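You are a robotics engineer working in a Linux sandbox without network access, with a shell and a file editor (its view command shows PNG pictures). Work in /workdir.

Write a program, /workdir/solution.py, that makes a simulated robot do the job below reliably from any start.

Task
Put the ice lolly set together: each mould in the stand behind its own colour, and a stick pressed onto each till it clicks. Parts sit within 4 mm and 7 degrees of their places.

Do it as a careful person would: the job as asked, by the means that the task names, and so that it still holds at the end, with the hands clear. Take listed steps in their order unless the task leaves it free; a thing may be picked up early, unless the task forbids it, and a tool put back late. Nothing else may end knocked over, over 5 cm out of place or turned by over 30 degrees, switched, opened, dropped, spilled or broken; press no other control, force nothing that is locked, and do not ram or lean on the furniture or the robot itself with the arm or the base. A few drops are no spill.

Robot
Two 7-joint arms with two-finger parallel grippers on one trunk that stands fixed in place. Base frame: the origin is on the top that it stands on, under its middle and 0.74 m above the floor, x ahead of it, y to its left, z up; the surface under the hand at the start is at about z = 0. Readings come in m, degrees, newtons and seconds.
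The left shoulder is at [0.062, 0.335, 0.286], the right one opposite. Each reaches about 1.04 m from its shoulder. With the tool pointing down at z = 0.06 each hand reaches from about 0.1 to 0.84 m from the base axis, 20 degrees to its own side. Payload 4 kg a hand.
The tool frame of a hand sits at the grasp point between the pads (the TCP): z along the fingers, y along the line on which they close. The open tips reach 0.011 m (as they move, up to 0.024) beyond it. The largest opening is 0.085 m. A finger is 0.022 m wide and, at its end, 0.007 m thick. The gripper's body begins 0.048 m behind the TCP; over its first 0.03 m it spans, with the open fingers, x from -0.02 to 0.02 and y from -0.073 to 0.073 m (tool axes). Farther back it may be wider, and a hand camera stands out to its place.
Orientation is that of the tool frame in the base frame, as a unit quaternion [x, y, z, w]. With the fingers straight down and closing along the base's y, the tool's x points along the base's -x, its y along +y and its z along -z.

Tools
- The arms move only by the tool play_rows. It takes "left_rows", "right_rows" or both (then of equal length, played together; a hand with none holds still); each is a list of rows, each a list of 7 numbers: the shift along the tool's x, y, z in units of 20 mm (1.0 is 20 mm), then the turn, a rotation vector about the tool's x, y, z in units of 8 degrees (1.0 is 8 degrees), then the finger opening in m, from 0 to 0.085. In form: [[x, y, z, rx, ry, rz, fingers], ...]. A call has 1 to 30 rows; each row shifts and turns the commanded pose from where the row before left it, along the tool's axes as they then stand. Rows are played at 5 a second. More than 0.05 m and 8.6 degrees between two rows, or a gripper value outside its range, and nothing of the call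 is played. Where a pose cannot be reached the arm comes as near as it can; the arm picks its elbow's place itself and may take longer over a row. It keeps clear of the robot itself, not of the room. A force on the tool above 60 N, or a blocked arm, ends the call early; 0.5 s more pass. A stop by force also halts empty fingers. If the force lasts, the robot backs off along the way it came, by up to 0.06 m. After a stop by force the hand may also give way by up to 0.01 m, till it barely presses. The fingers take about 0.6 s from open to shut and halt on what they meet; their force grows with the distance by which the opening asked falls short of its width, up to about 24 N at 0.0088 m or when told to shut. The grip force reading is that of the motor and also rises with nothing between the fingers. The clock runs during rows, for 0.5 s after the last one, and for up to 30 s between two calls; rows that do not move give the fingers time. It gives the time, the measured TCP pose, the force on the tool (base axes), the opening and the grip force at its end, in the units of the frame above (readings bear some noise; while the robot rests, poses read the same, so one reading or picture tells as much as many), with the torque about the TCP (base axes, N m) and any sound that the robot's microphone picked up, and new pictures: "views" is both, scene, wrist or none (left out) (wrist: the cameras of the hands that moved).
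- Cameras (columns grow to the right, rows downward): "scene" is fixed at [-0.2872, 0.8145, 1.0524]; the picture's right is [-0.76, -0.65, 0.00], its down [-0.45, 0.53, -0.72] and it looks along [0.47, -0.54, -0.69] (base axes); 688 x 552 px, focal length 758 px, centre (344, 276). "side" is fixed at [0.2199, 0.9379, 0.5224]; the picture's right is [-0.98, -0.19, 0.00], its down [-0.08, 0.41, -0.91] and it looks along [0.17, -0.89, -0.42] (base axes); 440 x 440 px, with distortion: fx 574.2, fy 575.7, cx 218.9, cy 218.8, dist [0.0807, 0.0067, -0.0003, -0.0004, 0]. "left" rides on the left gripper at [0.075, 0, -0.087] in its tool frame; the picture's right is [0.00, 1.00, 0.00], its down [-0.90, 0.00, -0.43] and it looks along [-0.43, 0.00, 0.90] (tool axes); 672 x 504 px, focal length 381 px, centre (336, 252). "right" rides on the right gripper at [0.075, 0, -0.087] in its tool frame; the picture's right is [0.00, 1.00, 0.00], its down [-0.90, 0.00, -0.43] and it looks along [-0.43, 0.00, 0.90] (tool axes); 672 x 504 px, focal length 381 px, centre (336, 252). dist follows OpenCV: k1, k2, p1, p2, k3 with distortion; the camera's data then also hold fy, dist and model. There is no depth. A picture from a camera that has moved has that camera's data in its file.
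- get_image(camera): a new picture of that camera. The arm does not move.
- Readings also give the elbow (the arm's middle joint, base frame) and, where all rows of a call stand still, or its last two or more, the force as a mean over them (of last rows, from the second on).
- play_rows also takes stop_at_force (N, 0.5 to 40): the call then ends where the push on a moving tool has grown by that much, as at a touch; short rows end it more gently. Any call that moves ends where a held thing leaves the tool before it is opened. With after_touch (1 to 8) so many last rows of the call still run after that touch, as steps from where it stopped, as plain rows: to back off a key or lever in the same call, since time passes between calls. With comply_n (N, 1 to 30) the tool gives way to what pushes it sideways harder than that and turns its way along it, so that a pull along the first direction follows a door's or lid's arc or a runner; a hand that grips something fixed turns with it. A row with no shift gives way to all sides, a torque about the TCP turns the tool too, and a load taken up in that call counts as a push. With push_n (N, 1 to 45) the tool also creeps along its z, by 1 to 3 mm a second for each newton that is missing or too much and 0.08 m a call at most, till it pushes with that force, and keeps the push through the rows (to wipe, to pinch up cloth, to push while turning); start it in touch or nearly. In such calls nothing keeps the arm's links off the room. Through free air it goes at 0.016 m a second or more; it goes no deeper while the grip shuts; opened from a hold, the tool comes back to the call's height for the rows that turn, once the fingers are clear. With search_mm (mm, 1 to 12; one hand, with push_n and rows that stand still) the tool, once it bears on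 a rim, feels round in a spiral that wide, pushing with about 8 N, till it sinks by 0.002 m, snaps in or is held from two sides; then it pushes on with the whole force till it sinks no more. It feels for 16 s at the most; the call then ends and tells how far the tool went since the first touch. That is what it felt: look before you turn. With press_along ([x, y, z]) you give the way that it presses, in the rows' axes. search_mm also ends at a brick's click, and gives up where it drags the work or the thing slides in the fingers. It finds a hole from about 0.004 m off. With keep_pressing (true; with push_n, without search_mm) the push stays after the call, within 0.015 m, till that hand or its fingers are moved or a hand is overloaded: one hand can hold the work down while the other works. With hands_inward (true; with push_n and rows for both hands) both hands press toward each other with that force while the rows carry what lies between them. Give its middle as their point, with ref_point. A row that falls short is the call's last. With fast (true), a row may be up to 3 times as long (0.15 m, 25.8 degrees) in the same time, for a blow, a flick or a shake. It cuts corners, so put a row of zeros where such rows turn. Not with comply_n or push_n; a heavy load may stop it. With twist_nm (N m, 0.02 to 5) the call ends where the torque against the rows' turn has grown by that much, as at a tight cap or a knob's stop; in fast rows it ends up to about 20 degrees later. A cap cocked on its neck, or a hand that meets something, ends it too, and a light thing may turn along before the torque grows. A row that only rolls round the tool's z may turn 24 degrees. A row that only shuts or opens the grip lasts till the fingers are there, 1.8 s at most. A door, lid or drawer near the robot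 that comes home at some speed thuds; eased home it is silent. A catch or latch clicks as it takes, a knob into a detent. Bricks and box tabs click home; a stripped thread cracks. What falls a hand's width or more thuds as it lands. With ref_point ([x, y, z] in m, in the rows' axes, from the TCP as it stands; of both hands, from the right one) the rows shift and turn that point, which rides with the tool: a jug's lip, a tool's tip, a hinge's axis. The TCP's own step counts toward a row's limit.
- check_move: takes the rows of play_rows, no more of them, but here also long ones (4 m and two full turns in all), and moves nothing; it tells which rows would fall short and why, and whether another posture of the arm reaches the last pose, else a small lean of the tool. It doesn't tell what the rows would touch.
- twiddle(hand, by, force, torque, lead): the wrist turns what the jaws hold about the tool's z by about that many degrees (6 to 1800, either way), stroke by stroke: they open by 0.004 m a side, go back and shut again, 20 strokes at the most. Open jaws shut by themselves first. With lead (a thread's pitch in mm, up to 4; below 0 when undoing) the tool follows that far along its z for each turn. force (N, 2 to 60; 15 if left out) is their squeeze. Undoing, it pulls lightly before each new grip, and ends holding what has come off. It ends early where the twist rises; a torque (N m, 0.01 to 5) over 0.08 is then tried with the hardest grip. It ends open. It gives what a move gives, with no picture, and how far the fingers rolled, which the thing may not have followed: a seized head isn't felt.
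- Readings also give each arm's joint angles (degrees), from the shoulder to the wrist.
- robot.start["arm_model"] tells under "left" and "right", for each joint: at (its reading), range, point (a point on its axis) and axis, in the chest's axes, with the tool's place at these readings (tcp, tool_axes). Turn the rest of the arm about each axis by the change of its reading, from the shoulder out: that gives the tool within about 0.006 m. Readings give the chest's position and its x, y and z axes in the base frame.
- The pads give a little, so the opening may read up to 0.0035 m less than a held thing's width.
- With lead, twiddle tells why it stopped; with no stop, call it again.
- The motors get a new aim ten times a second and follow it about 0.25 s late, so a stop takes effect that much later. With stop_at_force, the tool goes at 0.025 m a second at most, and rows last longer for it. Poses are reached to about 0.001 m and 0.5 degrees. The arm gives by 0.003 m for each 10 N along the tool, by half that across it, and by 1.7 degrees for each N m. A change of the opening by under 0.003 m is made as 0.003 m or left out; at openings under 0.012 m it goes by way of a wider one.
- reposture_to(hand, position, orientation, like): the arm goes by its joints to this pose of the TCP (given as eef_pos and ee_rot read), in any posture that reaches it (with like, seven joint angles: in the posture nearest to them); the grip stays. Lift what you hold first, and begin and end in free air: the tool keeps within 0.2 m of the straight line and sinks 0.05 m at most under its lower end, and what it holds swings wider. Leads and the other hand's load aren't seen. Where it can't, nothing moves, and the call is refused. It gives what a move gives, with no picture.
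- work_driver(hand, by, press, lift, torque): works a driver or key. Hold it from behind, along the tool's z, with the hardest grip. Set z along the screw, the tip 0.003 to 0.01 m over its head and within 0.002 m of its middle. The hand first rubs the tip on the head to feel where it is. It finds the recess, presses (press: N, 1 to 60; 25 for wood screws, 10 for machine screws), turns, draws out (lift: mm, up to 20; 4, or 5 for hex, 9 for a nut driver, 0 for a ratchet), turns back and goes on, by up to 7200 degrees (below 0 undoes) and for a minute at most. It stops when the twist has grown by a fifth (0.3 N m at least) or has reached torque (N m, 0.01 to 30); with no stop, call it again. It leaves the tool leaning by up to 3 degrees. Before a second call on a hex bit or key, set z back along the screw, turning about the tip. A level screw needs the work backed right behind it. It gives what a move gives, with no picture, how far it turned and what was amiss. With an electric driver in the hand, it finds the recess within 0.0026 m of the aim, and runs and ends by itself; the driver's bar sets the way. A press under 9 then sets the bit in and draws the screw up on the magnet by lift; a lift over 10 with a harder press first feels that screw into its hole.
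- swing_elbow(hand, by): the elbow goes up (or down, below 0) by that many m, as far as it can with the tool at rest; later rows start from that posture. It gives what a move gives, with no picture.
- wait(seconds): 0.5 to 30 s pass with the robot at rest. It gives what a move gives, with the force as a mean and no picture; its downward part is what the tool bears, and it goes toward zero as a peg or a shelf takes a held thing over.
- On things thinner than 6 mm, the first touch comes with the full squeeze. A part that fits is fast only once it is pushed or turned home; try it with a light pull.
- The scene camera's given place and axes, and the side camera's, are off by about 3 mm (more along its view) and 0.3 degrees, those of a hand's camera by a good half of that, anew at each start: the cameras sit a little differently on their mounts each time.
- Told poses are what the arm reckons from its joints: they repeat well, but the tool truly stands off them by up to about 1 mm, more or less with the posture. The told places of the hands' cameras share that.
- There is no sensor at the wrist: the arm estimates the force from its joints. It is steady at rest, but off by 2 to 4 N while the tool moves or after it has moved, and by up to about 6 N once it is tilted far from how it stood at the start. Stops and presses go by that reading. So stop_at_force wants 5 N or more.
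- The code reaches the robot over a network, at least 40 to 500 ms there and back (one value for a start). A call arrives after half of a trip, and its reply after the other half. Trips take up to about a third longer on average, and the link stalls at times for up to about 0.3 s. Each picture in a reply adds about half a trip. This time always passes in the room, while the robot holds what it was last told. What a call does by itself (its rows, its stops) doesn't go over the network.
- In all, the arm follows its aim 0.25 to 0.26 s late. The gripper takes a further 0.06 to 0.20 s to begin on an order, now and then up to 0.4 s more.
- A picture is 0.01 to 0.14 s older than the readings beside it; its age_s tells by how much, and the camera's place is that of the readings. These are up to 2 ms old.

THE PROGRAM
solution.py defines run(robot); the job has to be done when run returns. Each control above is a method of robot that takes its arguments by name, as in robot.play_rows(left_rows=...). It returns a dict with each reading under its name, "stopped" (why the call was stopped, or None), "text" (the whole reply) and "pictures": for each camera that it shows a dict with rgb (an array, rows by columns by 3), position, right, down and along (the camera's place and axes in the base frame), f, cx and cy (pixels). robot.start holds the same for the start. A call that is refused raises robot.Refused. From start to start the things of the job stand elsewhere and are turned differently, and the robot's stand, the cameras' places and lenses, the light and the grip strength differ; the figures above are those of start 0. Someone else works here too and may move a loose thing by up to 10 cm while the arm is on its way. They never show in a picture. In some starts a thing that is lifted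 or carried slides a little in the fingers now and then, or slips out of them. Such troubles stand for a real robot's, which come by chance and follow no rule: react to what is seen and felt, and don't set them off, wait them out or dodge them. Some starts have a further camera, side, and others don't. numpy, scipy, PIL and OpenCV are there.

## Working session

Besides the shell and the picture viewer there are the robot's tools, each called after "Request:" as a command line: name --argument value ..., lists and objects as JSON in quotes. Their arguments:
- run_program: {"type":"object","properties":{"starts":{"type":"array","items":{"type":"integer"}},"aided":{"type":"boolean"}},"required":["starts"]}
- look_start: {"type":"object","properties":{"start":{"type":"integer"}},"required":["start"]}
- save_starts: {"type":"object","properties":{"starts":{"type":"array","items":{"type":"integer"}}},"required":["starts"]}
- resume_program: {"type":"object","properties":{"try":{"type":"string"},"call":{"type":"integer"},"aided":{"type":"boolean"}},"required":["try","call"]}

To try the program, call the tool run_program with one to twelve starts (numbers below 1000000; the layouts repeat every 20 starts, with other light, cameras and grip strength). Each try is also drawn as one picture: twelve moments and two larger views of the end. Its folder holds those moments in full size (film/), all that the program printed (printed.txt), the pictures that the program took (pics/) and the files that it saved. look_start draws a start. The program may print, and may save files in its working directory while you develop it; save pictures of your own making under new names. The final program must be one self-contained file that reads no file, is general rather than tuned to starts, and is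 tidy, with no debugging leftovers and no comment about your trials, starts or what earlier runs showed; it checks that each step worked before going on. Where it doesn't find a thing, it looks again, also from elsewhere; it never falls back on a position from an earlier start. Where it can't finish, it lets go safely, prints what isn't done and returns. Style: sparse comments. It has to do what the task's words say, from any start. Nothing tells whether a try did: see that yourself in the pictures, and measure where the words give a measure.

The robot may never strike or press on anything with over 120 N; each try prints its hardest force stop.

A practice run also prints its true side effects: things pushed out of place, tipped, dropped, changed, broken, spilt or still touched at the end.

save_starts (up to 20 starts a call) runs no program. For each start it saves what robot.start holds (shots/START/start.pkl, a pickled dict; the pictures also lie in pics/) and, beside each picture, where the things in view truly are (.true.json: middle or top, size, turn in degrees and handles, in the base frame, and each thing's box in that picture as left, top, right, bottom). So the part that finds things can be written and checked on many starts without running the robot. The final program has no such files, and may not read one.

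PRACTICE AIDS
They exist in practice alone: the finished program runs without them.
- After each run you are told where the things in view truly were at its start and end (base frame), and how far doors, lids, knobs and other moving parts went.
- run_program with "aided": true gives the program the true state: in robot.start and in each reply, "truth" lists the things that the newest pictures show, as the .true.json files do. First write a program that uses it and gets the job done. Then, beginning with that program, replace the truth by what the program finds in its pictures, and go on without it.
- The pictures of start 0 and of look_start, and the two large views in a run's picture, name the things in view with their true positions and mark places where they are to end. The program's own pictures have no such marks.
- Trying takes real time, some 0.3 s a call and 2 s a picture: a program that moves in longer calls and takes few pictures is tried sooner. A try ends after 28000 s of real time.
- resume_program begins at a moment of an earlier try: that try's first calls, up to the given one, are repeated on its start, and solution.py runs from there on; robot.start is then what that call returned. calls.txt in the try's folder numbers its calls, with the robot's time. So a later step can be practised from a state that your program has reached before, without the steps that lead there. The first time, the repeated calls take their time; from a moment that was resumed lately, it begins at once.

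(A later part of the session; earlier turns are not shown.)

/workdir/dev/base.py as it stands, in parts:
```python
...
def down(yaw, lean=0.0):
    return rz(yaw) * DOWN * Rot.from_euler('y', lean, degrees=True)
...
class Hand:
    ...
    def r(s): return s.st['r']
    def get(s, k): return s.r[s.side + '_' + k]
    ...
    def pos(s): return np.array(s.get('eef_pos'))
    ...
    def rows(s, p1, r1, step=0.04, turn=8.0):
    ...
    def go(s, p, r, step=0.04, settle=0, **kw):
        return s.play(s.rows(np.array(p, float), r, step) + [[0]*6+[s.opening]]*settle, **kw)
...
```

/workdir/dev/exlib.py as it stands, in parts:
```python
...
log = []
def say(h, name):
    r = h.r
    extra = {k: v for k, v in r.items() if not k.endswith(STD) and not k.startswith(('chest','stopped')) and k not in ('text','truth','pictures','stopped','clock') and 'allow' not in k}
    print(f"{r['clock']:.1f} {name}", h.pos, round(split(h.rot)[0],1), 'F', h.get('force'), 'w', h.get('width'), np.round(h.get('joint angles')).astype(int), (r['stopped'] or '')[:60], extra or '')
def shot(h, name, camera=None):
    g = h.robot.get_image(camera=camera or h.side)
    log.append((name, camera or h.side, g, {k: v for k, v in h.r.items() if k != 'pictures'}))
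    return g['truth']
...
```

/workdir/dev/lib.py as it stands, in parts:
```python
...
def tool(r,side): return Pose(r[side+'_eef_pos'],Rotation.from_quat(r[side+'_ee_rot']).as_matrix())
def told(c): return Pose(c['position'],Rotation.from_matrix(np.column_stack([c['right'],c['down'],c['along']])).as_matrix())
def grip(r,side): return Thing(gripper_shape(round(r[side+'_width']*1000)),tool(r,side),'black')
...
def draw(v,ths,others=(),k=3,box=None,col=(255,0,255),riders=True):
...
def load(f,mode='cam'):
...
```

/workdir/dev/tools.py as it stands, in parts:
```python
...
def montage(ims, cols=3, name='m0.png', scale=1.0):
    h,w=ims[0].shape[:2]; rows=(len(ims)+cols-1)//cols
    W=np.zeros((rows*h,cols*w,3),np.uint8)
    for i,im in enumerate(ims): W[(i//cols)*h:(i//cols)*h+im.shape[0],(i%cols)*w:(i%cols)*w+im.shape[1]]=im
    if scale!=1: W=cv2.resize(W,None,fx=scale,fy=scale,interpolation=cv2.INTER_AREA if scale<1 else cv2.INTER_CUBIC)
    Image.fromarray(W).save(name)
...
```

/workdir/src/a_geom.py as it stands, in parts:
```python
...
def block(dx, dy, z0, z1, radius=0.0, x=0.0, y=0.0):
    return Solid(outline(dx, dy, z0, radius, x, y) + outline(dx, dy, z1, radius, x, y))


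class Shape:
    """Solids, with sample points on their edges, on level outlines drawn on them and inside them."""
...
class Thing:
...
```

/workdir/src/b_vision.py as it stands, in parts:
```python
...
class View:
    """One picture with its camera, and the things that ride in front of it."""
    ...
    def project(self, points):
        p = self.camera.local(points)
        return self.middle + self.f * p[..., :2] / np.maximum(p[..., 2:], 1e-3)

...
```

```bash
cd /workdir && cat src/b_vision.py; cat dev/lib.py
```

```text
# ---------------------------------------------------------------- seeing

def colour_maps(rgb):
    """For each colour, how well each pixel matches it, from 0 to 1."""
    hue, sat, val = cv2.split(cv2.cvtColor(cv2.GaussianBlur(rgb, (0, 0), 0.6) / 255, cv2.COLOR_RGB2HSV))

    def band(centre, half, soft, least):
        return ramp(-np.abs(wrap(hue - centre)), -half - soft, -half) * ramp(sat, least - 0.08, least + 0.08)

    lit = ramp(val, 0.03, 0.09)
    maps = {'red': band(-4, 14, 8, 0.42) * lit, 'yellow': band(56, 12, 6, 0.62) * lit,
            'green': band(122, 28, 12, 0.33) * lit, 'purple': band(268, 28, 12, 0.3) * lit,
            'teal': band(184, 16, 10, 0.24) * ramp(val, 0.1, 0.2), 'wood': band(40, 18, 8, 0.22) * ramp(val, 0.1, 0.2),
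            'white': ramp(-sat, -0.26, -0.14) * ramp(val, 0.16, 0.3), 'black': ramp(-sat * val, -0.2, -0.1)}
    maps['wood'] *= 1 - maps['yellow']
    return maps


class View:
    """One picture with its camera, and the things that ride in front of it."""

    def __init__(self, picture, camera, riders):
        self.rgb = picture['rgb'].astype(np.float32)
        self.camera, self.riders = camera, riders
        self.f, self.middle = picture['f'], np.array([picture['cx'], picture['cy']]) - 0.5
        self.size = np.array(self.rgb.shape[1::-1])
        smooth = cv2.GaussianBlur(self.rgb, (0, 0), 0.7)
        self.slopes = [cv2.Scharr(smooth, cv2.CV_32F, dx, 1 - dx, scale=1 / 32) for dx in (1, 0)]
        self.maps = colour_maps(self.rgb)

    def project(self, points):
        p = self.camera.local(points)
        return self.middle + self.f * p[..., :2] / np.maximum(p[..., 2:], 1e-3)

    def cast(self, pixels, z):
        rays = np.c_[(pixels - self.middle) / self.f, np.ones(len(pixels))] @ self.camera.rot.T
        return self.camera.pos + rays * (z - self.camera.pos[2]) / np.minimum(rays[:, 2:], -1e-3)

    def covers(self, pixels, border=2):
        return ((pixels > border) & (pixels < self.size - 1 - border)).all(-1)

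    def pick(self, image, pixels):
        u, v = np.moveaxis(np.clip(np.rint(pixels), 0, self.size - 1).astype(int), -1, 0)
        return image[v, u]

    def sees(self, points, others, margin=0.0005):
        clear = self.covers(self.project(points))
        for thing in [*self.riders, *others]:
            clear[clear] = ~thing.hides(self.camera.pos, points[clear], margin)
        return clear

    def mask(self, things, grow=0):
        mask = np.zeros(self.rgb.shape[:2], np.uint8)
        for thing in things:
            for solid in thing.shape.solids:
                corners = thing.pose(solid.corners)
                if (self.camera.local(corners)[:, 2] > 0.01).all():
                    cv2.fillConvexPoly(mask, cv2.convexHull(np.rint(self.project(corners)).astype(np.int32)), 1)
        return cv2.dilate(mask, np.ones((2 * grow + 1,) * 2, np.uint8)) > 0

    def edges(self, thing, others, spread):
        """For each visible edge point: how it moves with the pose, and the picture's edges near it."""
        shape, pose = thing.shape, thing.pose
        sight = pose.local(self.camera.pos) - shape.points
        first, second = (sight * shape.first).sum(1) > 0, (sight * shape.second).sum(1) > 0
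        i = np.flatnonzero((first != second) | (first & second & shape.sharp))
        i = i[self.sees(pose(shape.points[i]), others)]
        i = i[~thing.hides(self.camera.pos, pose(shape.points[i]), -0.0003)]
        if not len(i):
            return None
        points, contour = pose(shape.points[i]), (first != second)[i]
        pixels = self.project(points)
        tangent = self.project(pose(shape.points[i] + shape.spans[i])) - pixels
        weight = np.minimum(norm(tangent), 8) * np.where(contour, 1, 0.7)
        tangent = unit(tangent)
        normal = tangent[:, ::-1] * [1, -1]
        outward = self.project(pose(shape.points[i] + 0.001 * (shape.first[i] + shape.second[i]))) - pixels
        normal *= np.where((normal * outward).sum(1) < 0, -1, 1)[:, None]
        p = self.camera.local(points)
        move = self.f / p[:, 2:] * np.c_[normal, -(normal * p[:, :2]).sum(1) / p[:, 2]] @ self.camera.rot.T
        gain = np.c_[move, np.cross(points - pose.pos, move)] @ spread

        reach = int(np.clip(np.percentile(norm(gain), 90) + 4, 4, 60))
        steps = np.arange(-reach, reach + 1)
        line = pixels[:, None] + steps[:, None] * normal[:, None]
        slope = np.zeros((2, *line.shape[:2], 3), np.float32)
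        for side in (-1.2, 0, 1.2):
            at = (line + side * tangent[:, None]).astype(np.float32)
            slope += [cv2.remap(s, at, None, cv2.INTER_LINEAR) / 3 for s in self.slopes]
        across, along = (norm(slope[0] * d[:, None, :1] + slope[1] * d[:, None, 1:]) for d in (normal, tangent))
        before, here, after = across[:, :-2], across[:, 1:-1], across[:, 2:]
        place = steps[1:-1] + 0.5 * (after - before) / np.maximum(2 * here - before - after, 1e-6)
        clean = np.maximum(here - 1.5 * along[:, 1:-1] - 1, 0)
        strength = clean / (clean + 7) * ((here >= before) & (here > after))
        inner, outer = (self.pick(self.maps[thing.colour], line[:, 1:-1] + d * normal[:, None]) for d in (-2.5, 2.5))
        if thing.colour in COLOURS:
            inner = np.maximum(inner, 0.6 * self.pick(self.maps['white'], line[:, 1:-1] - 1.5 * normal[:, None]))
        strength *= np.where(contour[:, None], 0.25 + inner * (0.75 - 0.2 * outer), 0.6 + 0.4 * np.maximum(inner, outer))
        best = np.argsort(-strength * np.exp(-0.5 * (steps[1:-1] / reach) ** 2), axis=1)[:, :6]
        return gain, weight, np.take_along_axis(place, best, 1), np.take_along_axis(strength, best, 1)


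def freedom(shift, degrees, axes=np.eye(3)):
    """Directions in which a pose is unsure, each scaled by how far."""
    scale = np.r_[np.broadcast_to(shift, 3), np.radians(np.broadcast_to(degrees, 3))]
    return (np.kron(np.eye(2), axes) * scale)[:, scale > 0]


def level(shift, degrees):
    return freedom((shift, shift, 0), (0, 0, degrees))


def align(gain, weight, place, strength, starts):
    """The change of pose that puts most model edges on picture edges, annealed from many starts."""
    size = gain.shape[1]
    guesses = np.random.default_rng(0).uniform(-1, 1, (starts, size))
    guesses[0] = 0
    outer = (gain[:, :, None] * gain[:, None]).reshape(len(gain), -1)
    widest = max(1.0, np.percentile(norm(gain), 75) / starts ** (1 / size) / 1.2)
    for width in np.r_[np.geomspace(widest, 0.8, 7), 0.8, 0.8]:
        pull = strength * np.exp(-0.5 * ((place - (guesses @ gain.T)[..., None]) / width) ** 2)
        target, pull = place[np.arange(len(gain)), pull.argmax(2)], pull.max(2) * weight
        keep = np.argsort(2 * (guesses ** 2).sum(1) - pull.sum(1))[:max(1, int(len(guesses) * 0.55))]
        lhs = (pull[keep] @ outer).reshape(-1, size, size) + 4 * width ** 2 * np.eye(size)
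        guesses = np.linalg.solve(lhs, ((pull * target)[keep] @ gain)[..., None])[..., 0]
    return guesses[0]


def gather(thing, views, others, spread):
    found = [edges for view in views if (edges := view.edges(thing, others, spread))]
    return [np.concatenate(column) for column in zip(*found)]


def fit(thing, views, others, spread, starts=100):
    for scale, count in ((1, starts), (0.3, starts // 5 + 1), (0.15, 1)):
        edges = gather(thing, views, others, spread * scale)
        if not edges:
            break
        change = spread * scale @ align(*edges, count)
        thing = thing.at(Pose(thing.pose.pos + change[:3], spin(change[3:]) @ thing.pose.rot))
    return thing


def support(thing, views, others):
    """Share of the thing's visible edges that the pictures bear out; little counts as none."""
    edges = gather(thing, views, others, level(1e-4, 0))
    if not edges:
        return 0.0
    _, weight, place, strength = edges
    return weight @ (strength * np.exp(-0.5 * (place / 1.1) ** 2)).max(1) / (weight.sum() + 30)

import sys,glob,pickle,json,time,os; sys.path.insert(0,'.')
for f in sorted(glob.glob('src/[ab]*.py')): exec(compile(open(f).read(),f,'exec'))
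from dev.tools import cam,montage,rect3
np.set_printoptions(precision=4,suppress=True,linewidth=170)
def tool(r,side): return Pose(r[side+'_eef_pos'],Rotation.from_quat(r[side+'_ee_rot']).as_matrix())
def told(c): return Pose(c['position'],Rotation.from_matrix(np.column_stack([c['right'],c['down'],c['along']])).as_matrix())
def grip(r,side): return Thing(gripper_shape(round(r[side+'_width']*1000)),tool(r,side),'black')
def mkview(c,r,side,off=(0,0,0)):
    return View(c,told(c).shifted(tool(r,side).rot@np.array(off)),[grip(r,side)])
def things(T,all=False):
    out=[]
    for t in T:
        n=t['name']; c=np.array(t['centre']); R=turn('z',t['yaw'])
        if t['tilt']>3 and not all: continue
        if 'mould' in n: out.append(Thing(MOULD,Pose(c,R),n.split()[0]))
        elif n=='lolly stick': out.append(Thing(STICK,Pose(c,R),'white'))
        elif 'stand' in n: out.append(Thing(STAND,Pose([*c[:2],0.008],R),'white'))
        elif 'rest' in n: out.append(Thing(REST,Pose([*c[:2],0.008],R),'wood'))
    return out
def draw(v,ths,others=(),k=3,box=None,col=(255,0,255),riders=True):
    im=cv2.resize(v.rgb.astype(np.uint8),None,fx=k,fy=k,interpolation=cv2.INTER_CUBIC)
    for t in ths:
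        s=t.shape; sight=t.pose.local(v.camera.pos)-s.points
        a,b=(sight*s.first).sum(1)>0,(sight*s.second).sum(1)>0
        i=np.flatnonzero((a!=b)|(a&b&s.sharp))
        if riders: i=i[v.sees(t.pose(s.points[i]),[o for o in [*others,*ths] if o is not t])]
        i=i[~t.hides(v.camera.pos,t.pose(s.points[i]),-0.0003)]
        i=i[v.covers(v.project(t.pose(s.points[i])),-5)]
        for p,q in zip(v.project(t.pose(s.points[i]-s.spans[i]*.3)),v.project(t.pose(s.points[i]+s.spans[i]*.3))):
            cv2.line(im,tuple(np.rint(((p+.5)*k-.5)*16).astype(int).tolist()),tuple(np.rint(((q+.5)*k-.5)*16).astype(int).tolist()),col,1,cv2.LINE_AA,4)
    if box: im=im[int(box[1]*k):int(box[3]*k),int(box[0]*k):int(box[2]*k)]
    return im
NOM=Pose((0.0751,0,-0.0878),Rotation.from_matrix([[0,-.9031,-.4295],[1,0,0],[0,-.4295,.9031]]).as_matrix())
PADS=Shape(pad_solids(0.0853,0,0.0015)+pad_solids(0.0853,0.0015,0.0067),step=0.0015)
def calib(c):
    t=fit(Thing(PADS,Pose(),'black'),[View(c,NOM,[])],[],freedom(0.005,0)); return NOM.shifted(-t.pose.pos)
def load(f,mode='cam'):
    L=pickle.load(open(f,'rb')); M={}; out=[]
    for n,side,g,r in L:
        if side not in('left','right'): continue
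        c=cam(g)
        if side not in M: M[side]=calib(c)
        tp=told(c)@NOM.inv() if mode=='cam' else tool(r,side)
        v=View(c,tp@M[side],[Thing(gripper_shape(round(r[side+'_width']*1000)),tp,'black')])
        v.tool,v.name,v.side,v.truth,v.r=tp,n,side,g['truth'],r
        out.append(v)
    return out
```

```bash
cd /workdir && cat dev/base.py dev/exlib.py dev/ex4.py dev/tools.py
```

```text
import numpy as np, cv2, pickle
from scipy.spatial.transform import Rotation as Rot
DOWN = Rot.from_quat([0, 1, 0, 0])
def rz(a): return Rot.from_euler('z', a, degrees=True)
def down(yaw, lean=0.0):
    return rz(yaw) * DOWN * Rot.from_euler('y', lean, degrees=True)
def wrap(a, period=360.0): return (a + period / 2) % period - period / 2
def split(rot):
    x, y, z, w = (rot * DOWN.inv()).as_quat()
    yaw = np.degrees(2 * np.arctan2(z, w))
    return yaw, ((rz(yaw) * DOWN).inv() * rot).as_rotvec()

class Hand:
    def __init__(s, robot, side, st):
        s.robot, s.side, s.st = robot, side, st
        s.opening = 0.085
        m = robot.start['arm_model'][side]
        s.shoulder = np.array(m['point'][0][:2])
        s.sign = np.sign(m['axis'][6][2] * -m['tool_axes'][2][2])
    @property
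    def r(s): return s.st['r']
    def get(s, k): return s.r[s.side + '_' + k]
    @property
    def pos(s): return np.array(s.get('eef_pos'))
    @property
    def rot(s): return Rot.from_quat(s.get('ee_rot'))
    def mid(s, p):
        d = p[:2] - s.shoulder
        return np.degrees(np.arctan2(d[1], d[0])) + 180
    def pick_yaw(s, p, yaw, period=180):
        return s.mid(p) + wrap(yaw - s.mid(p), period)
    def rows(s, p1, r1, step=0.04, turn=8.0):
        p0, r0 = s.pos, s.rot
        y0, t0 = split(r0); y1, t1 = split(r1)
        y0 = s.mid(p0) + s.sign * s.get('joint angles')[6] + wrap(y0 - s.mid(p0) - s.sign * s.get('joint angles')[6])
        y1 = s.mid(p1) + wrap(y1 - s.mid(p1))
        n = int(max(1, np.ceil(np.linalg.norm(p1 - p0) / step), np.ceil(np.hypot(y1 - y0, np.degrees(np.linalg.norm(t1 - t0))) / turn)))
        out = []
        ra = r0
        for i in range(1, n + 1):
            rb = rz(y0 + (y1 - y0) * i / n) * DOWN * Rot.from_rotvec(t0 + (t1 - t0) * i / n)
            out.append(list(map(float, [*(ra.inv().apply((p1 - p0) / n) / 0.02), *((ra.inv() * rb).as_rotvec(degrees=True) / 8), s.opening])))
            ra = rb
        return out
    def play(s, rows, **kw):
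        kw.setdefault('views', 'none')
        while rows:
            k = dict(kw)
            if len(rows) > 30: k['views'] = 'none'
            s.st['r'] = s.robot.play_rows(**{s.side + '_rows': rows[:30]}, **k)
            rows = rows[30:]
            if s.r['stopped']: break
        return s.r
    def go(s, p, r, step=0.04, settle=0, **kw):
        return s.play(s.rows(np.array(p, float), r, step) + [[0]*6+[s.opening]]*settle, **kw)
    def grip(s, w, n=1, **kw):
        s.opening = w
        return s.play([[0] * 6 + [w]] * n, **kw)
STD = ('eef_pos','ee_rot','force','ft_torque','width','finger_force','joint angles','elbow')
log = []
def say(h, name):
    r = h.r
    extra = {k: v for k, v in r.items() if not k.endswith(STD) and not k.startswith(('chest','stopped')) and k not in ('text','truth','pictures','stopped','clock') and 'allow' not in k}
    print(f"{r['clock']:.1f} {name}", h.pos, round(split(h.rot)[0],1), 'F', h.get('force'), 'w', h.get('width'), np.round(h.get('joint angles')).astype(int), (r['stopped'] or '')[:60], extra or '')
def shot(h, name, camera=None):
    g = h.robot.get_image(camera=camera or h.side)
    log.append((name, camera or h.side, g, {k: v for k, v in h.r.items() if k != 'pictures'}))
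    return g['truth']
def find(T, name): return [t for t in T if name in t['name']]
def run(robot):
    try: main(robot)
    finally: pickle.dump(log, open('log.pkl', 'wb'))
def main(robot):
    st = {'r': robot.start}
    L, R = Hand(robot, 'left', st), Hand(robot, 'right', st)
    def P(t): return np.array(t['centre']) * [1, 1, 0]
    def brief(ts): return [(t['centre'], t['yaw'], t['tilt']) for t in ts]
    def wdist(h, p, r): return np.linalg.norm(p - 0.3095 * r.as_matrix()[:, 2] - [*h.shoulder, 0.286])
    def lean_for(h, p, yaw):
        for a in (0, 5, -5, 10, -10, 15, -15, 20, -20, 25, -25, 30, -30, 35, -35):
            if wdist(h, p, down(yaw, a)) > 0.27: return a
    def held(h, name):
        ts = find(h.r['truth'], name)
        t = min(ts, key=lambda t: np.linalg.norm(np.array(t['centre']) - h.pos))
        return (h.rot.inv().apply(np.array(t['centre']) - h.pos) * 1000).round(0), t['tilt']
    for h, y in ((L, 0.27), (R, -0.27)):
        h.go([h.pos[0] - 0.03, h.pos[1], 0.34], h.rot)
        h.go([0.39, y, 0.34], down(180), settle=1)
    T = shot(L, 'survey'); TR = shot(R, 'survey')
    R.go([0.36, -0.38, 0.34], down(180))
    S = find(T, 'stand')[0]
    def socket(S, k): return P(S) + rz(S['yaw']).apply([(k - 1.5) * 0.0544, 0, 0])
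    done = []
    for k, c in enumerate(['red', 'yellow', 'green', 'purple']):
        M = find(T, c)[0]
        for i in range(4):
            p = P(M); yaw = L.pick_yaw(p, M['yaw'] + 90); a = lean_for(L, p + [0, 0, 0.09], yaw)
            r = down(yaw, a)
            L.opening = 0.05
            L.go(p + [0, 0, 0.21], r); L.go(p + [0, 0, 0.135], r, settle=1)
            M2 = find(shot(L, 'hover_' + c), c)
            if M2 and np.allclose(M2[0]['centre'], M['centre'], atol=0.002):
                L.go(p + [0, 0, 0.093], r, step=0.015, settle=1)
                M2 = find(L.r['truth'], c)
                if M2 and np.allclose(M2[0]['centre'], M['centre'], atol=0.002): break
                print('LATE')
            print('EVENT MOVED', c, L.r['clock'], brief([M]), brief(M2))
            L.go(p + [0, 0, 0.21], r); L.go([0.39, 0.27, 0.34], down(180)); T = shot(L, 'survey'); M = find(T, c)[0]
        L.grip(0.0); h0 = held(L, c)
        def lost(h, name, tag):
            h1 = held(h, name)
            if np.abs(h1[0] - h0[0]).max() > 1.5 or abs(h1[1] - h0[1]) > 1 or h.r['stopped']:
                print('EVENT SLIP', name, tag, h0, h1); say(h, tag)
            if h.get('width') < 0.005 or np.linalg.norm(h1[0]) > 90:
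                robot.wait(seconds=1); shot(h, 'lost'); print('EVENT LOST', brief(find(shot(h, 'lost', 'scene'), name)))
                h.grip(0.085); h.go([0.39, h.pos[1], 0.34], down(180)); shot(h, 'lost_survey')
                return True
        L.go(p + [0, 0, 0.205], r, step=0.025)
        if lost(L, c, 'lift'): continue
        q = socket(S, k); r = down(L.pick_yaw(q, S['yaw'] + 90), a)
        L.go(q + [0, 0, 0.205], r, settle=1)
        if lost(L, c, 'carry'): continue
        S2 = find(shot(L, 'over_' + c), 'stand')
        if S2 and not np.allclose(S2[0]['centre'], S['centre'], atol=0.003): print('EVENT STAND MOVED', brief([S]), brief(S2))
        S = S2[0] if S2 else S
        q = socket(S, k); r = down(L.pick_yaw(q, S['yaw'] + 90), a)
        L.go(q + [0, 0, 0.205], r)
        L.go(q + [0, 0, 0.152], r, step=0.02, settle=1)
        if lost(L, c, 'mouth'): continue
        shot(L, 'mouth_' + c)
        L.go(q + [0, 0, 0.085], r, step=0.005, stop_at_force=6); say(L, f'in lean {a}')
        L.grip(0.042)
        L.go(q + [0, 0, 0.21], r); done.append(k)
    shot(L, 'placed')
    L.go([0.36, 0.42, 0.34], down(180))
    TR = shot(R, 'survey2')
    for k in done:
        for i in range(4):
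            K = max([t for t in find(TR, 'lolly stick') if abs(t['centre'][2] - 0.063) < 0.003], key=lambda t: t['centre'][0])
            p = P(K); yaw = R.pick_yaw(p, K['yaw'] + 90); a = lean_for(R, p + [0, 0, 0.1], yaw)
            r = down(yaw, a)
            R.opening = 0.032
            R.go(p + [0, 0, 0.24], r); R.go(p + [0, 0, 0.15], r, settle=1)
            K2 = [t for t in find(shot(R, f'hover_s{k}'), 'lolly stick') if np.allclose(t['centre'], K['centre'], atol=0.002)]
            if K2: break
            print('EVENT STICK MOVED', R.r['clock'], brief([K]), brief(find(R.r['truth'], 'stick')))
            R.go(p + [0, 0, 0.24], r); R.go([0.39, -0.27, 0.34], down(180)); TR = shot(R, 'survey2')
        R.go(p + [0, 0, 0.102], r, step=0.015, settle=1)
        R.grip(0.0); h0 = held(R, 'lolly stick')
        TR = [t for t in TR if t is not K]
        R.go(p + [0, 0, 0.245], r, step=0.02)
        if lost(R, 'lolly stick', 'lift'): continue
        q = socket(S, k); r = down(R.pick_yaw(q, S['yaw'] + 90), a)
        R.go(q + [0, 0, 0.245], r, settle=1)
        if lost(R, 'lolly stick', 'carry'): continue
        S2 = find(shot(R, f'over_s{k}'), 'stand')
        if S2 and not np.allclose(S2[0]['centre'], S['centre'], atol=0.003): print('EVENT STAND MOVED', brief([S]), brief(S2))
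        S = S2[0] if S2 else S
        q = socket(S, k); r = down(R.pick_yaw(q, S['yaw'] + 90), a)
        R.go(q + [0, 0, 0.245], r)
        R.go(q + [0, 0, 0.152], r, step=0.015, settle=1)
        if lost(R, 'lolly stick', 'near'): continue
        R.go(q + [0, 0, 0.12], r, step=0.003, stop_at_force=6); say(R, f'touch lean {a}')
        if 'heard' not in R.r:
            R.play([[0]*6+[0.0]]*5, push_n=30, search_mm=3, press_along=list(map(float, R.rot.inv().apply([0, 0, -1])))); say(R, 'search')
        R.grip(0.03)
        R.go(q + [0, 0, 0.245], r)
    shot(R, 'end')
import numpy as np, cv2, pickle
from PIL import Image, ImageDraw
def proj(c,P):
    d=np.asarray(P,float)-c['position']
    z=d@c['along']
    return np.stack([c['cx']+c['f']*(d@c['right'])/z, c['cy']+c['f']*(d@c['down'])/z],-1)
def ray(c,u,v):
    return c['along']+c['right']*(u-c['cx'])/c['f']+c['down']*(v-c['cy'])/c['f']
def onz(c,u,v,z):
    r=ray(c,u,v); return c['position']+r*(z-c['position'][2])/r[2]
def rect(c,cx,cy,z,w,h,res,grid=0.01):
    ys=cy+(np.arange(int(w/res))-int(w/res)/2)*res; xs=cx+(np.arange(int(h/res))-int(h/res)/2)*res
    Y,X=np.meshgrid(ys,xs)
    uv=proj(c,np.stack([X,Y,np.full_like(X,z)],-1)).astype(np.float32)-0.5
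    im=cv2.remap(c['rgb'],uv[...,0],uv[...,1],cv2.INTER_CUBIC)
    if grid:
        for k in range(-30,31):
            j=int(round(len(ys)/2+k*grid/res)); i=int(round(len(xs)/2+k*grid/res))
            col=np.array([255,0,0] if k==0 else [0,0,255])
            if 0<=j<len(ys): im[::3,j]=col
            if 0<=i<len(xs): im[i,::3]=col
    return im
def cam(e): return list(e['pictures'].values())[0]
def montage(ims, cols=3, name='m0.png', scale=1.0):
    h,w=ims[0].shape[:2]; rows=(len(ims)+cols-1)//cols
    W=np.zeros((rows*h,cols*w,3),np.uint8)
    for i,im in enumerate(ims): W[(i//cols)*h:(i//cols)*h+im.shape[0],(i%cols)*w:(i%cols)*w+im.shape[1]]=im
    if scale!=1: W=cv2.resize(W,None,fx=scale,fy=scale,interpolation=cv2.INTER_AREA if scale<1 else cv2.INTER_CUBIC)
    Image.fromarray(W).save(name)
from scipy.spatial.transform import Rotation as Rot
def rect3(c,o,a,b,w,h,res,grid=0.01):
    us=(np.arange(int(w/res))-int(w/res)/2)*res; vs=(np.arange(int(h/res))-int(h/res)/2)*res
    U,V=np.meshgrid(us,vs)
    uv=proj(c,np.asarray(o)+U[...,None]*a+V[...,None]*b).astype(np.float32)-0.5
    im=cv2.remap(c['rgb'],uv[...,0],uv[...,1],cv2.INTER_CUBIC)
    for k in range(-30,31):
        j=int(round(len(us)/2+k*grid/res)); i=int(round(len(vs)/2+k*grid/res))
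        col=np.array([255,0,0] if k==0 else [0,0,255])
        if 0<=j<len(us): im[::3,j]=col
        if 0<=i<len(vs): im[i,::3]=col
    return im
```

View /workdir/start0/pics/000_scene.png

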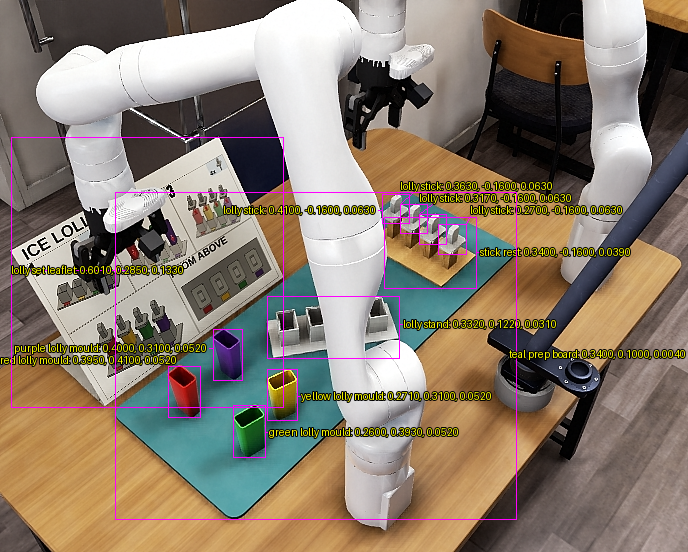

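```bash
cd /workdir && cat > dev/t4.py <<'E'
exec(open('dev/lib.py').read())
ims=[]
for s in (0,1,2,3,5,6):
    V=load(f'runs/005_start{s}/log.pkl','tcp')
    ims+=[v.rgb.astype(np.uint8) for v in V if v.name=='survey'][:2]
montage(ims,4,scale=0.72)
E
python dev/t4.py; cat shots/3/pics/*scene*.true.json 2>/dev/null | head -c 2500; ls shots/3 shots/3/pics
```

```text
{"time_s": 0.0, "things": [{"name": "lolly stand", "centre": [0.348, 0.036, 0.031], "size": [0.23, 0.09, 0.046], "yaw": 108.0, "tilt": 0, "foot_top_z": [0.008, 0.054], "box": [303, 244, 454, 343]}, {"name": "red lolly mould", "centre": [0.391, 0.31, 0.052], "size": [0.028, 0.043, 0.088], "yaw": -91.0, "tilt": 0, "foot_top_z": [0.008, 0.096], "box": [271, 145, 298, 196]}, {"name": "yellow lolly mould", "centre": [0.299, 0.234, 0.052], "size": [0.028, 0.043, 0.088], "yaw": -173.0, "tilt": 0, "foot_top_z": [0.008, 0.096], "box": [257, 197, 287, 248]}, {"name": "green lolly mould", "centre": [0.276, 0.301, 0.052], "size": [0.028, 0.043, 0.088], "yaw": -91.0, "tilt": 0, "foot_top_z": [0.008, 0.096], "box": [220, 182, 252, 233]}, {"name": "purple lolly mould", "centre": [0.395, 0.21, 0.052], "size": [0.028, 0.043, 0.088], "yaw": -91.0, "tilt": 0, "foot_top_z": [0.008, 0.096], "box": [312, 175, 339, 226]}, {"name": "lolly stick", "centre": [0.261, -0.259, 0.063], "size": [0.035, 0.05, 0.098], "yaw": -1.0, "tilt": 0, "foot_top_z": [0.014, 0.112], "box": [472, 421, 516, 463]}, {"name": "lolly stick", "centre": [0.307, -0.259, 0.063], "size": [0.035, 0.05, 0.098], "yaw": -1.0, "tilt": 0, "foot_top_z": [0.014, 0.112], "box": [495, 398, 538, 439]}, {"name": "lolly stick", "centre": [0.354, -0.26, 0.063], "size": [0.035, 0.05, 0.098], "yaw": -1.0, "tilt": 0, "foot_top_z": [0.014, 0.112], "box": [516, 377, 559, 416]}, {"name":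 "lolly stick", "centre": [0.401, -0.26, 0.063], "size": [0.035, 0.05, 0.098], "yaw": -1.0, "tilt": 0, "foot_top_z": [0.014, 0.112], "box": [537, 355, 579, 394]}, {"name": "stick rest", "centre": [0.331, -0.26, 0.039], "size": [0.12, 0.19, 0.062], "yaw": -91.0, "tilt": 0, "foot_top_z": [0.008, 0.07], "box": [442, 356, 591, 501]}, {"name": "lolly set leaflet", "centre": [0.595, 0.205, 0.133], "size": [0.42, 0.193, 0.265], "yaw": -91.0, "tilt": 0, "foot_top_z": [0.0, 0.265], "box": [295, 0, 548, 259]}, {"name": "teal prep board", "centre": [0.333, 0.0, 0.004], "size": [0.8, 0.3, 0.008], "yaw": -91.0, "tilt": 0, "foot_top_z": [0.0, 0.008], "box": [171, 143, 650, 552]}]}shots/3:
pics
start.pkl

shots/3/pics:
000_left.json
000_left.png
000_left.true.json
000_right.json
000_right.png
000_right.true.json
000_scene.json
000_scene.png
000_scene.true.json
000_side.json
000_side.png
000_side.true.json
```

View /workdir/m0.png

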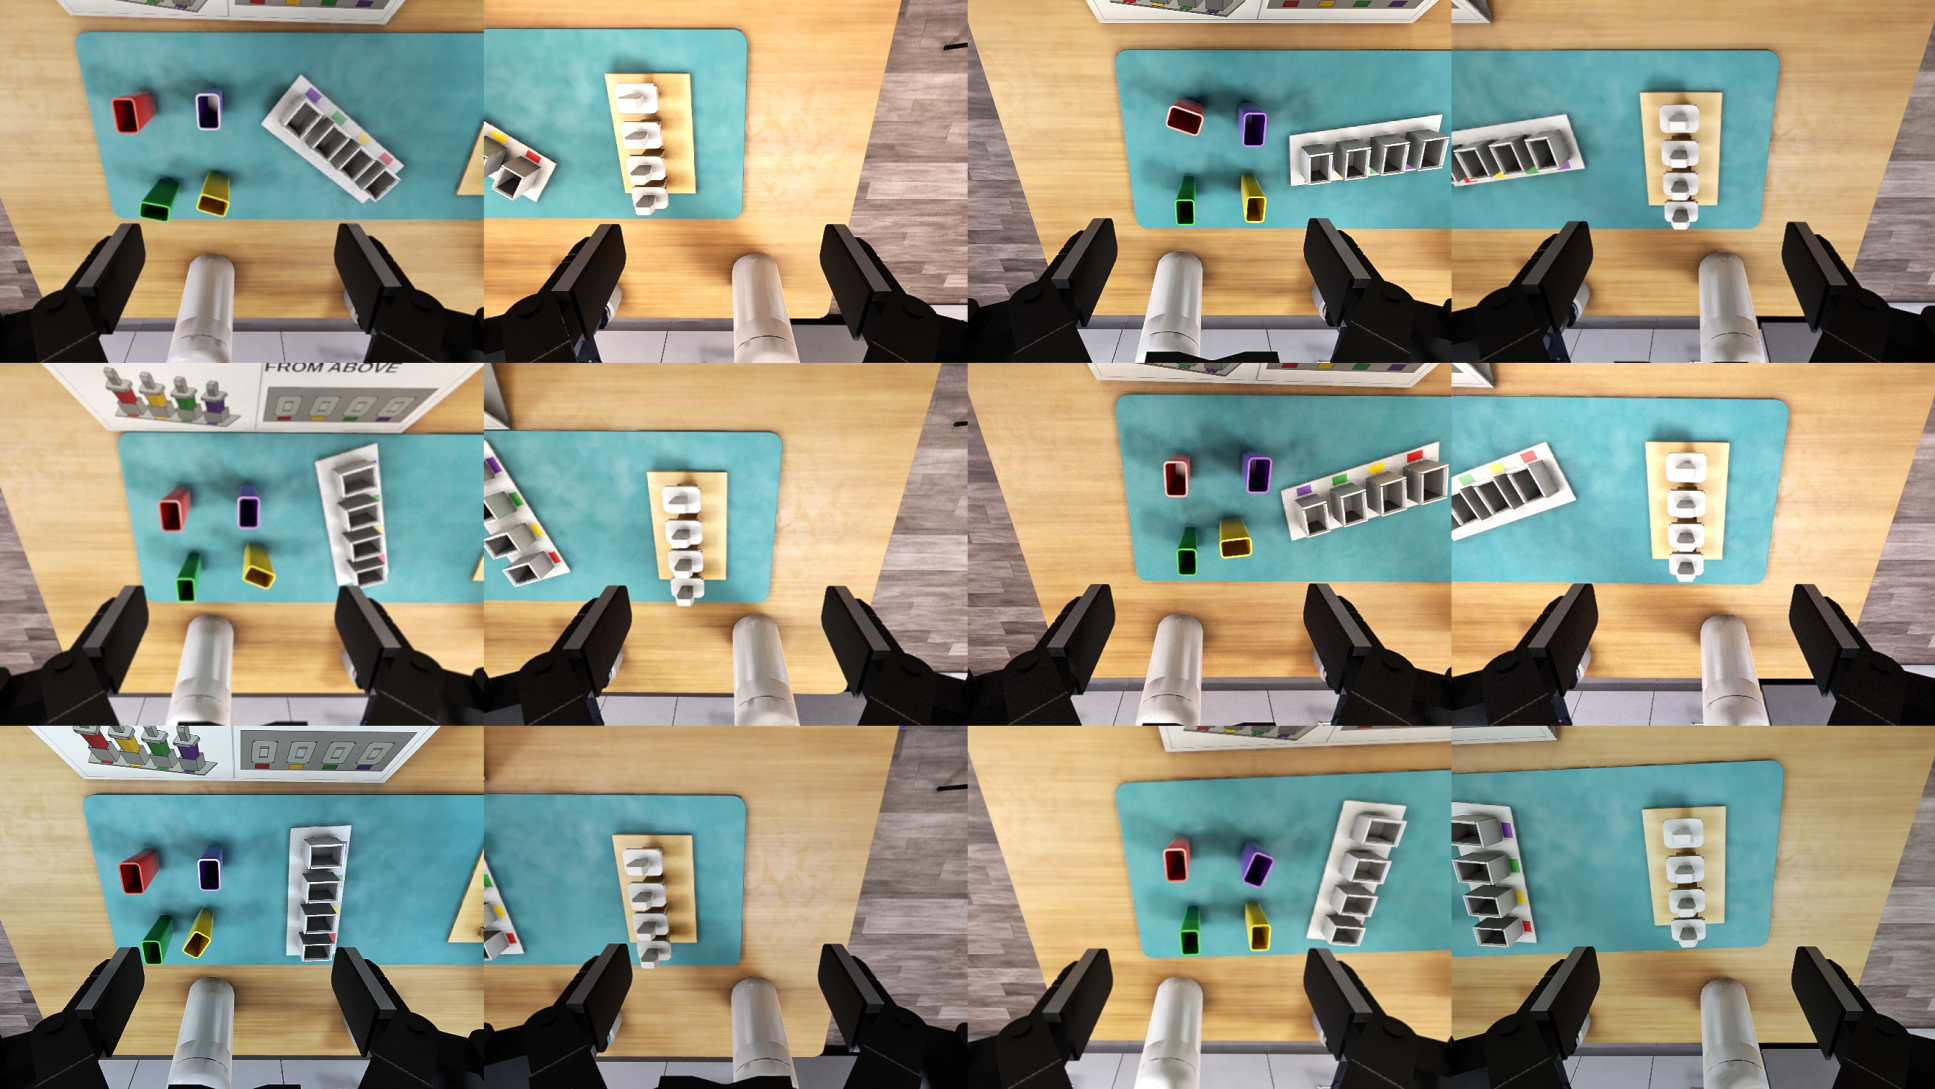

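```bash
cd /workdir && python - <<'E'
import pickle,numpy as np
s=pickle.load(open('shots/3/start.pkl','rb'))
m=s['arm_model']['left']
print({k:(np.round(v,3).tolist() if not isinstance(v,str) else v) for k,v in m.items()})
print([k for k in s])
E
cat > dev/ex5.py <<'E'
def main(robot):
    st = {'r': robot.start}
    L, R = Hand(robot, 'left', st), Hand(robot, 'right', st)
    out=open('out.txt','w')
    for h, y in ((L, 0.27), (R, -0.27)):
        h.go([h.pos[0] - 0.03, h.pos[1], 0.34], h.rot)
        h.go([0.39, y, 0.34], down(180), settle=1)
    s=np.sqrt(.5)
    def frame(z,x):
        z=np.array(z,float); x=np.array(x,float); return Rot.from_matrix(np.column_stack([x,np.cross(z,x),z]))
    P=np.array([0.36,0.02,0.22]); ax=np.array([0,-s,s])
    for an,xa in (('outer',[0,s,-s]),('inner',[0,-s,s])):
        L.opening=0.028
        L.go(P,frame([0,-s,-s],xa),settle=1); say(L,'A '+an)
        for bn,xb in (('outer',[0,-s,-s]),('front',[1,0,0])):
            R.opening=0.04
            rb=frame([0,s,-s],xb)
            R.go(P+ax*0.15,rb,settle=1); say(R,'B '+bn)
            for d in (0.08,0.063,0.05,0.04,0.03,0.02):
                c=robot.check_move(right_rows=R.rows(P+ax*d,rb,0.02))
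                print(an,bn,d,c['text'][:400],file=out)
            for d in (0.063,0.045):
                R.go(P+ax*d,rb,step=0.01,settle=1)
                print(' d',d,((R.pos-P)@ax).round(4),R.r['stopped'],R.get('force')); print(R.r['text'][:900],file=out)
            shot(R,an+bn); shot(L,an+bn); shot(R,an+bn,'scene')
            R.go(P+ax*0.15,rb)
        R.go([0.39,-0.27,0.34],down(180),settle=1); say(R,'home')
        L.go([0.39,0.27,0.34],down(180),settle=1); say(L,'home')
E
cat dev/base.py dev/exlib.py dev/ex5.py > solution.py
```

```text
Traceback (most recent call last):
  File "<stdin>", line 4, in <module>
numpy._core._exceptions._UFuncOutputCastingError: Cannot cast ufunc 'multiply' output from dtype('float64') to dtype('bool') with casting rule 'same_kind'
```

Request:
run_program --starts '[4]' --aided true

```text
start 4: the program ran to its end; ended at 79 s after 62 calls; force stops 0; side effects: none; picture: runs/006_start4/film.png
truly, at the start (base frame, m): lolly stand middle [0.29, 0.05, 0.031], turned -90.0 degrees; red lolly mould middle [0.34, 0.373, 0.052], turned -78.0 degrees; yellow lolly mould middle [0.254, 0.249, 0.052], turned -111.0 degrees; green lolly mould middle [0.23, 0.35, 0.052], turned -90.0 degrees; purple lolly mould middle [0.35, 0.26, 0.052], turned -90.0 degrees; lolly stick middle [0.22, -0.21, 0.063], turned 0.0 degrees; lolly stick middle [0.267, -0.21, 0.063], turned 0.0 degrees; lolly stick middle [0.313, -0.21, 0.063], turned 0.0 degrees; lolly stick middle [0.36, -0.21, 0.063], turned 0.0 degrees; lolly set leaflet middle [0.552, 0.271, 0.133], turned -88.0 degrees; stick rest middle [0.29, -0.21, 0.039], turned -90.0 degrees; teal prep board middle [0.29, 0.05, 0.004], turned -90.0 degrees
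truly, at the end (base frame, m): lolly stand middle [0.29, 0.05, 0.031], turned -90.0 degrees; red lolly mould middle [0.34, 0.373, 0.052], turned -78.0 degrees; yellow lolly mould middle [0.254, 0.249, 0.052], turned -111.0 degrees; green lolly mould middle [0.23, 0.35, 0.052], turned -90.0 degrees; purple lolly mould middle [0.35, 0.26, 0.052], turned -90.0 degrees; lolly stick middle [0.22, -0.21, 0.063], turned 0.0 degrees; lolly stick middle [0.267, -0.21, 0.063], turned 0.0 degrees; lolly stick middle [0.313, -0.21, 0.063], turned 0.0 degrees; lolly stick middle [0.36, -0.21, 0.063], turned 0.0 degrees; lolly set leaflet middle [0.552, 0.271, 0.133], turned -88.0 degrees; stick rest middle [0.29, -0.21, 0.039], turned -90.0 degrees; teal prep board middle [0.29, 0.05, 0.004], turned -90.0 degrees
16.7 A outer [0.36   0.0204 0.2213] -89.5 F [1.7, -1.4, 0.4] w 0.0279 [-23  26 -51 124 -49  28 -71]  
20.3 B outer [ 0.3605 -0.0861  0.3262] 89.9 F [1.5, 1.0, -2.4] w 0.0405 [ 17   4  13 117 -51  66 -69]  
 d 0.063 0.0631 None [2.2, 1.2, -2.1]
 d 0.045 0.0447 None [2.7, -0.6, 0.4]
32.0 B front [ 0.3596 -0.0856  0.3264] -179.9 F [1.0, -0.3, -1.9] w 0.0405 [ 17   4  13 117 -52  67  22]  
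 d 0.063 0.0626 None [3.6, 0.7, -2.0]
 d 0.045 0.0449 None [2.6, 0.5, -0.5]
42.3 home [ 0.3909 -0.2702  0.3388] -180.0 F [1.4, 0.4, -0.1] w 0.0405 [20  4 11 97 -1 80 -9]  
45.9 home [0.3905 0.2701 0.3391] -179.9 F [2.4, 0.8, -0.7] w 0.0279 [-37   8 -54  96   6  80 -17]  
49.6 A inner [0.3586 0.0192 0.2207] -269.9 F [1.6, -1.1, 1.2] w 0.0279 [-28  30 -60 124 -39  24  99]  
53.1 B outer [ 0.3596 -0.0861  0.3266] -269.9 F [1.3, 1.0, -3.2] w 0.0405 [ 22   4  19 117 -52  67 -68]  
 d 0.063 0.0629 None [2.9, -0.4, -0.3]
 d 0.045 0.0451 None [2.6, 0.4, -1.1]
64.8 B front [ 0.3608 -0.086   0.3267] -180.2 F [1.8, 1.5, -2.5] w 0.0405 [ 19   4  16 117 -51  67  21]  
 d 0.063 0.0626 None [3.0, 0.4, -2.7]
 d 0.045 0.0449 None [3.9, 1.7, -2.6]
75.2 home [ 0.3903 -0.2689  0.3405] -180.2 F [1.7, -0.3, -1.2] w 0.0405 [25  3 16 97 -1 80 -9]  
78.8 home [0.3908 0.2703 0.3415] -180.0 F [2.3, -0.2, 0.8] w 0.0279 [-40   8 -57  95   7  80 -18]
```

```bash
cd /workdir && grep -E '^(outer|inner)' runs/006_start4/out.txt | cut -c1-330 | awk 'NR<=7 || NR%6==0' ; python - <<'E'
import pickle,numpy as np
s=pickle.load(open('shots/3/start.pkl','rb'))
m=s['arm_model']['left']
print(m)
from dev.tools import *
L=pickle.load(open('runs/006_start4/log.pkl','rb'))
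ims=[cv2.resize(cam(g)['rgb'],(672,504)) for n,c,g,r in L]
montage(ims[:6]+ims[9:],3,scale=0.75)
E
```

```text
outer outer 0.08 every row is in reach
outer outer 0.063 every row is in reach
outer outer 0.05 every row is in reach
outer outer 0.04 every row is in reach
outer outer 0.03 every row is in reach
outer outer 0.02 every row is in reach
outer front 0.08 every row is in reach
outer front 0.02 every row is in reach
inner outer 0.02 every row is in reach
inner front 0.02 every row is in reach
{'at': [8.75, 16.27, -23.89, 79.64, 6.56, 85.43, 147.7], 'range': [[-175.0, 175.0], [-126.0, 126.0], [-175.0, 175.0], [2.0, 145.0], [-175.0, 175.0], [-117.0, 117.0], [-175.0, 175.0]], 'point': [[0.06, 0.33, -0.1283], [0.0608, 0.3353, 0.0], [0.12, 0.3326, 0.202], [0.175, 0.3183, 0.4047], [0.3472, 0.2019, 0.3889], [0.4364, 0.1453, 0.3805], [0.4364, 0.1452, 0.213]], 'axis': [[0.0, 0.0, -1.0], [0.1521, 0.9884, 0.0], [0.2769, -0.0426, 0.9599], [0.5234, 0.8445, -0.1135], [0.8425, -0.5328, -0.0793], [0.5345, 0.8452, 0.0004], [0.0005, 0.0002, -1.0]], 'slides': [False, False, False, False, False, False, False], 'tcp': [0.4365, 0.1452, 0.071], 'tool_axes': [[-1.0, 0.0002, -0.0005], [0.0002, 1.0, 0.0002], [0.0005, 0.0002, -1.0]]}
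```

View /workdir/m0.png

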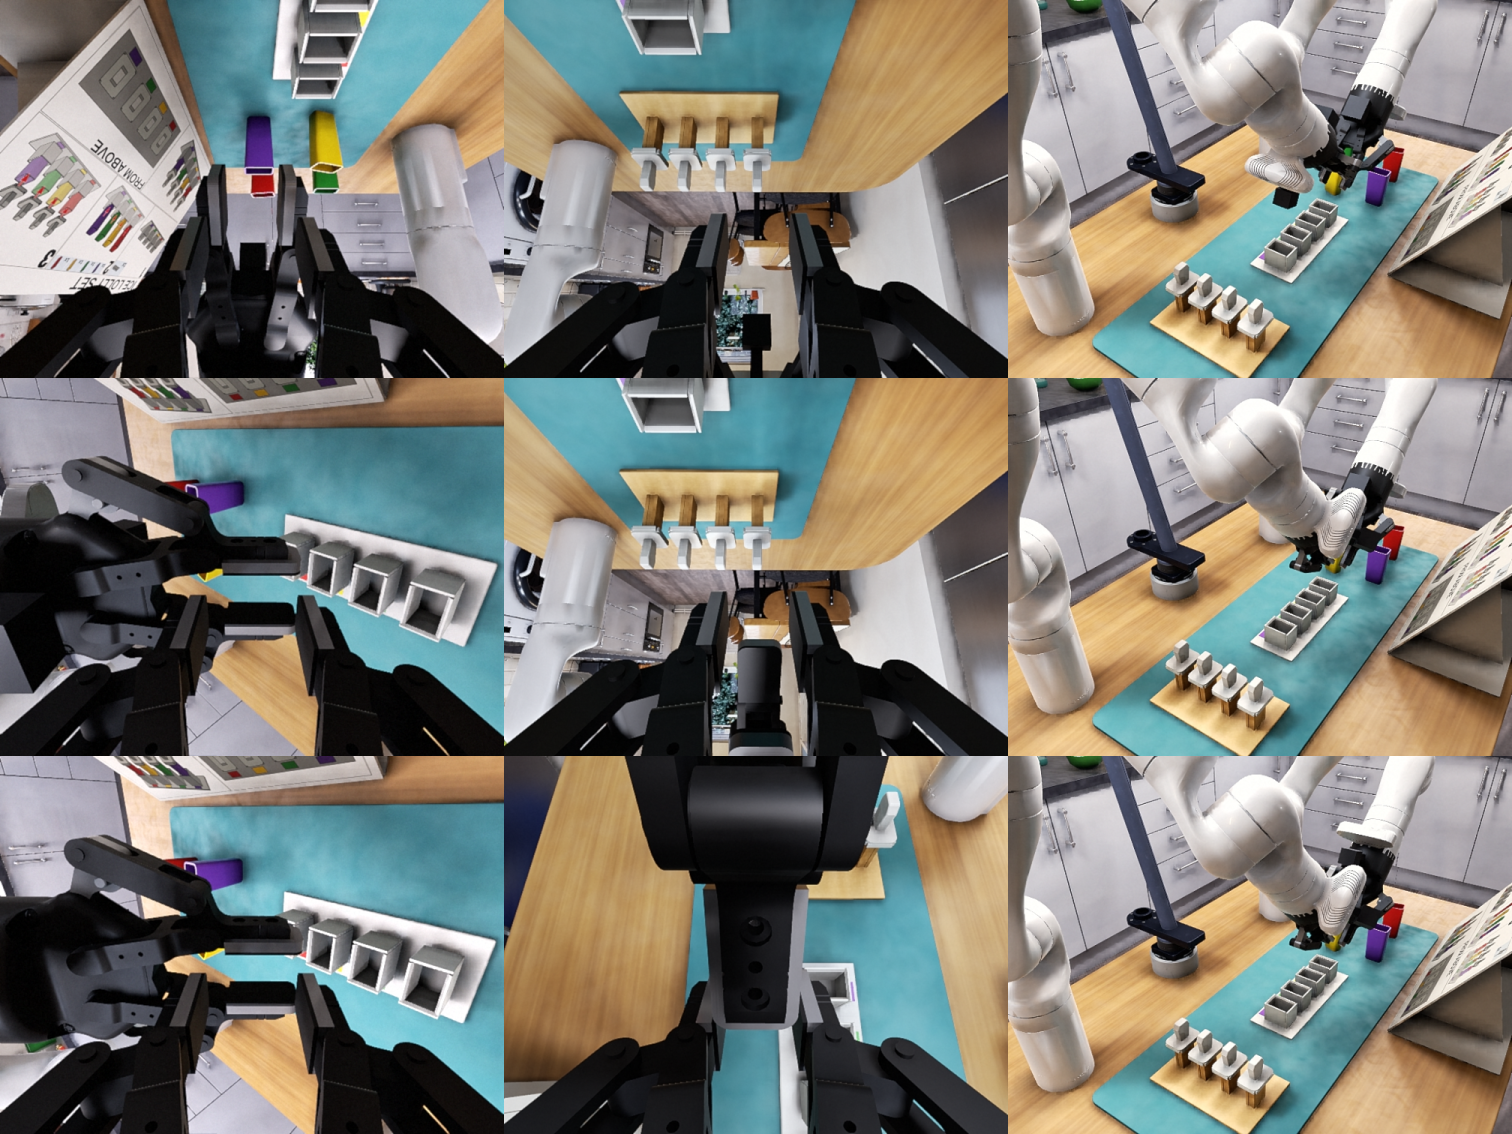

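```bash
cd /workdir && cat > dev/t5.py <<'E'
exec(open('dev/lib.py').read())
L=pickle.load(open('runs/006_start4/log.pkl','rb'))
ims=[]
EX=Shape([block(0.032,0.032,-0.118,-0.072,x=0.075), block(0.06,0.095,-0.185,-0.145,x=0.06)],step=0.004)
for i in (3,2,5,11):
    n,c,g,r=L[i]; p=cam(g)
    v=View(p,told(p),[])
    ths=[grip(r,'left'),Thing(EX,tool(r,'left'),'black')]
    if c=='scene': ths+=[grip(r,'right'),Thing(EX,tool(r,'right'),'black')]
    v.rgb=(255*(v.rgb/255)**0.6)
    if c=='scene':
        u=v.project(tool(r,'left').pos); im=draw(v,ths,k=4,box=(u[0]-126,u[1]-130,u[0]+126,u[1]+60),riders=False)
    else: im=draw(v,ths,k=1.5,riders=False)
    ims.append(cv2.resize(im,(1008,756)))
montage(ims,2,scale=0.9)
E
python dev/t5.py
```

```text
(no output)
```

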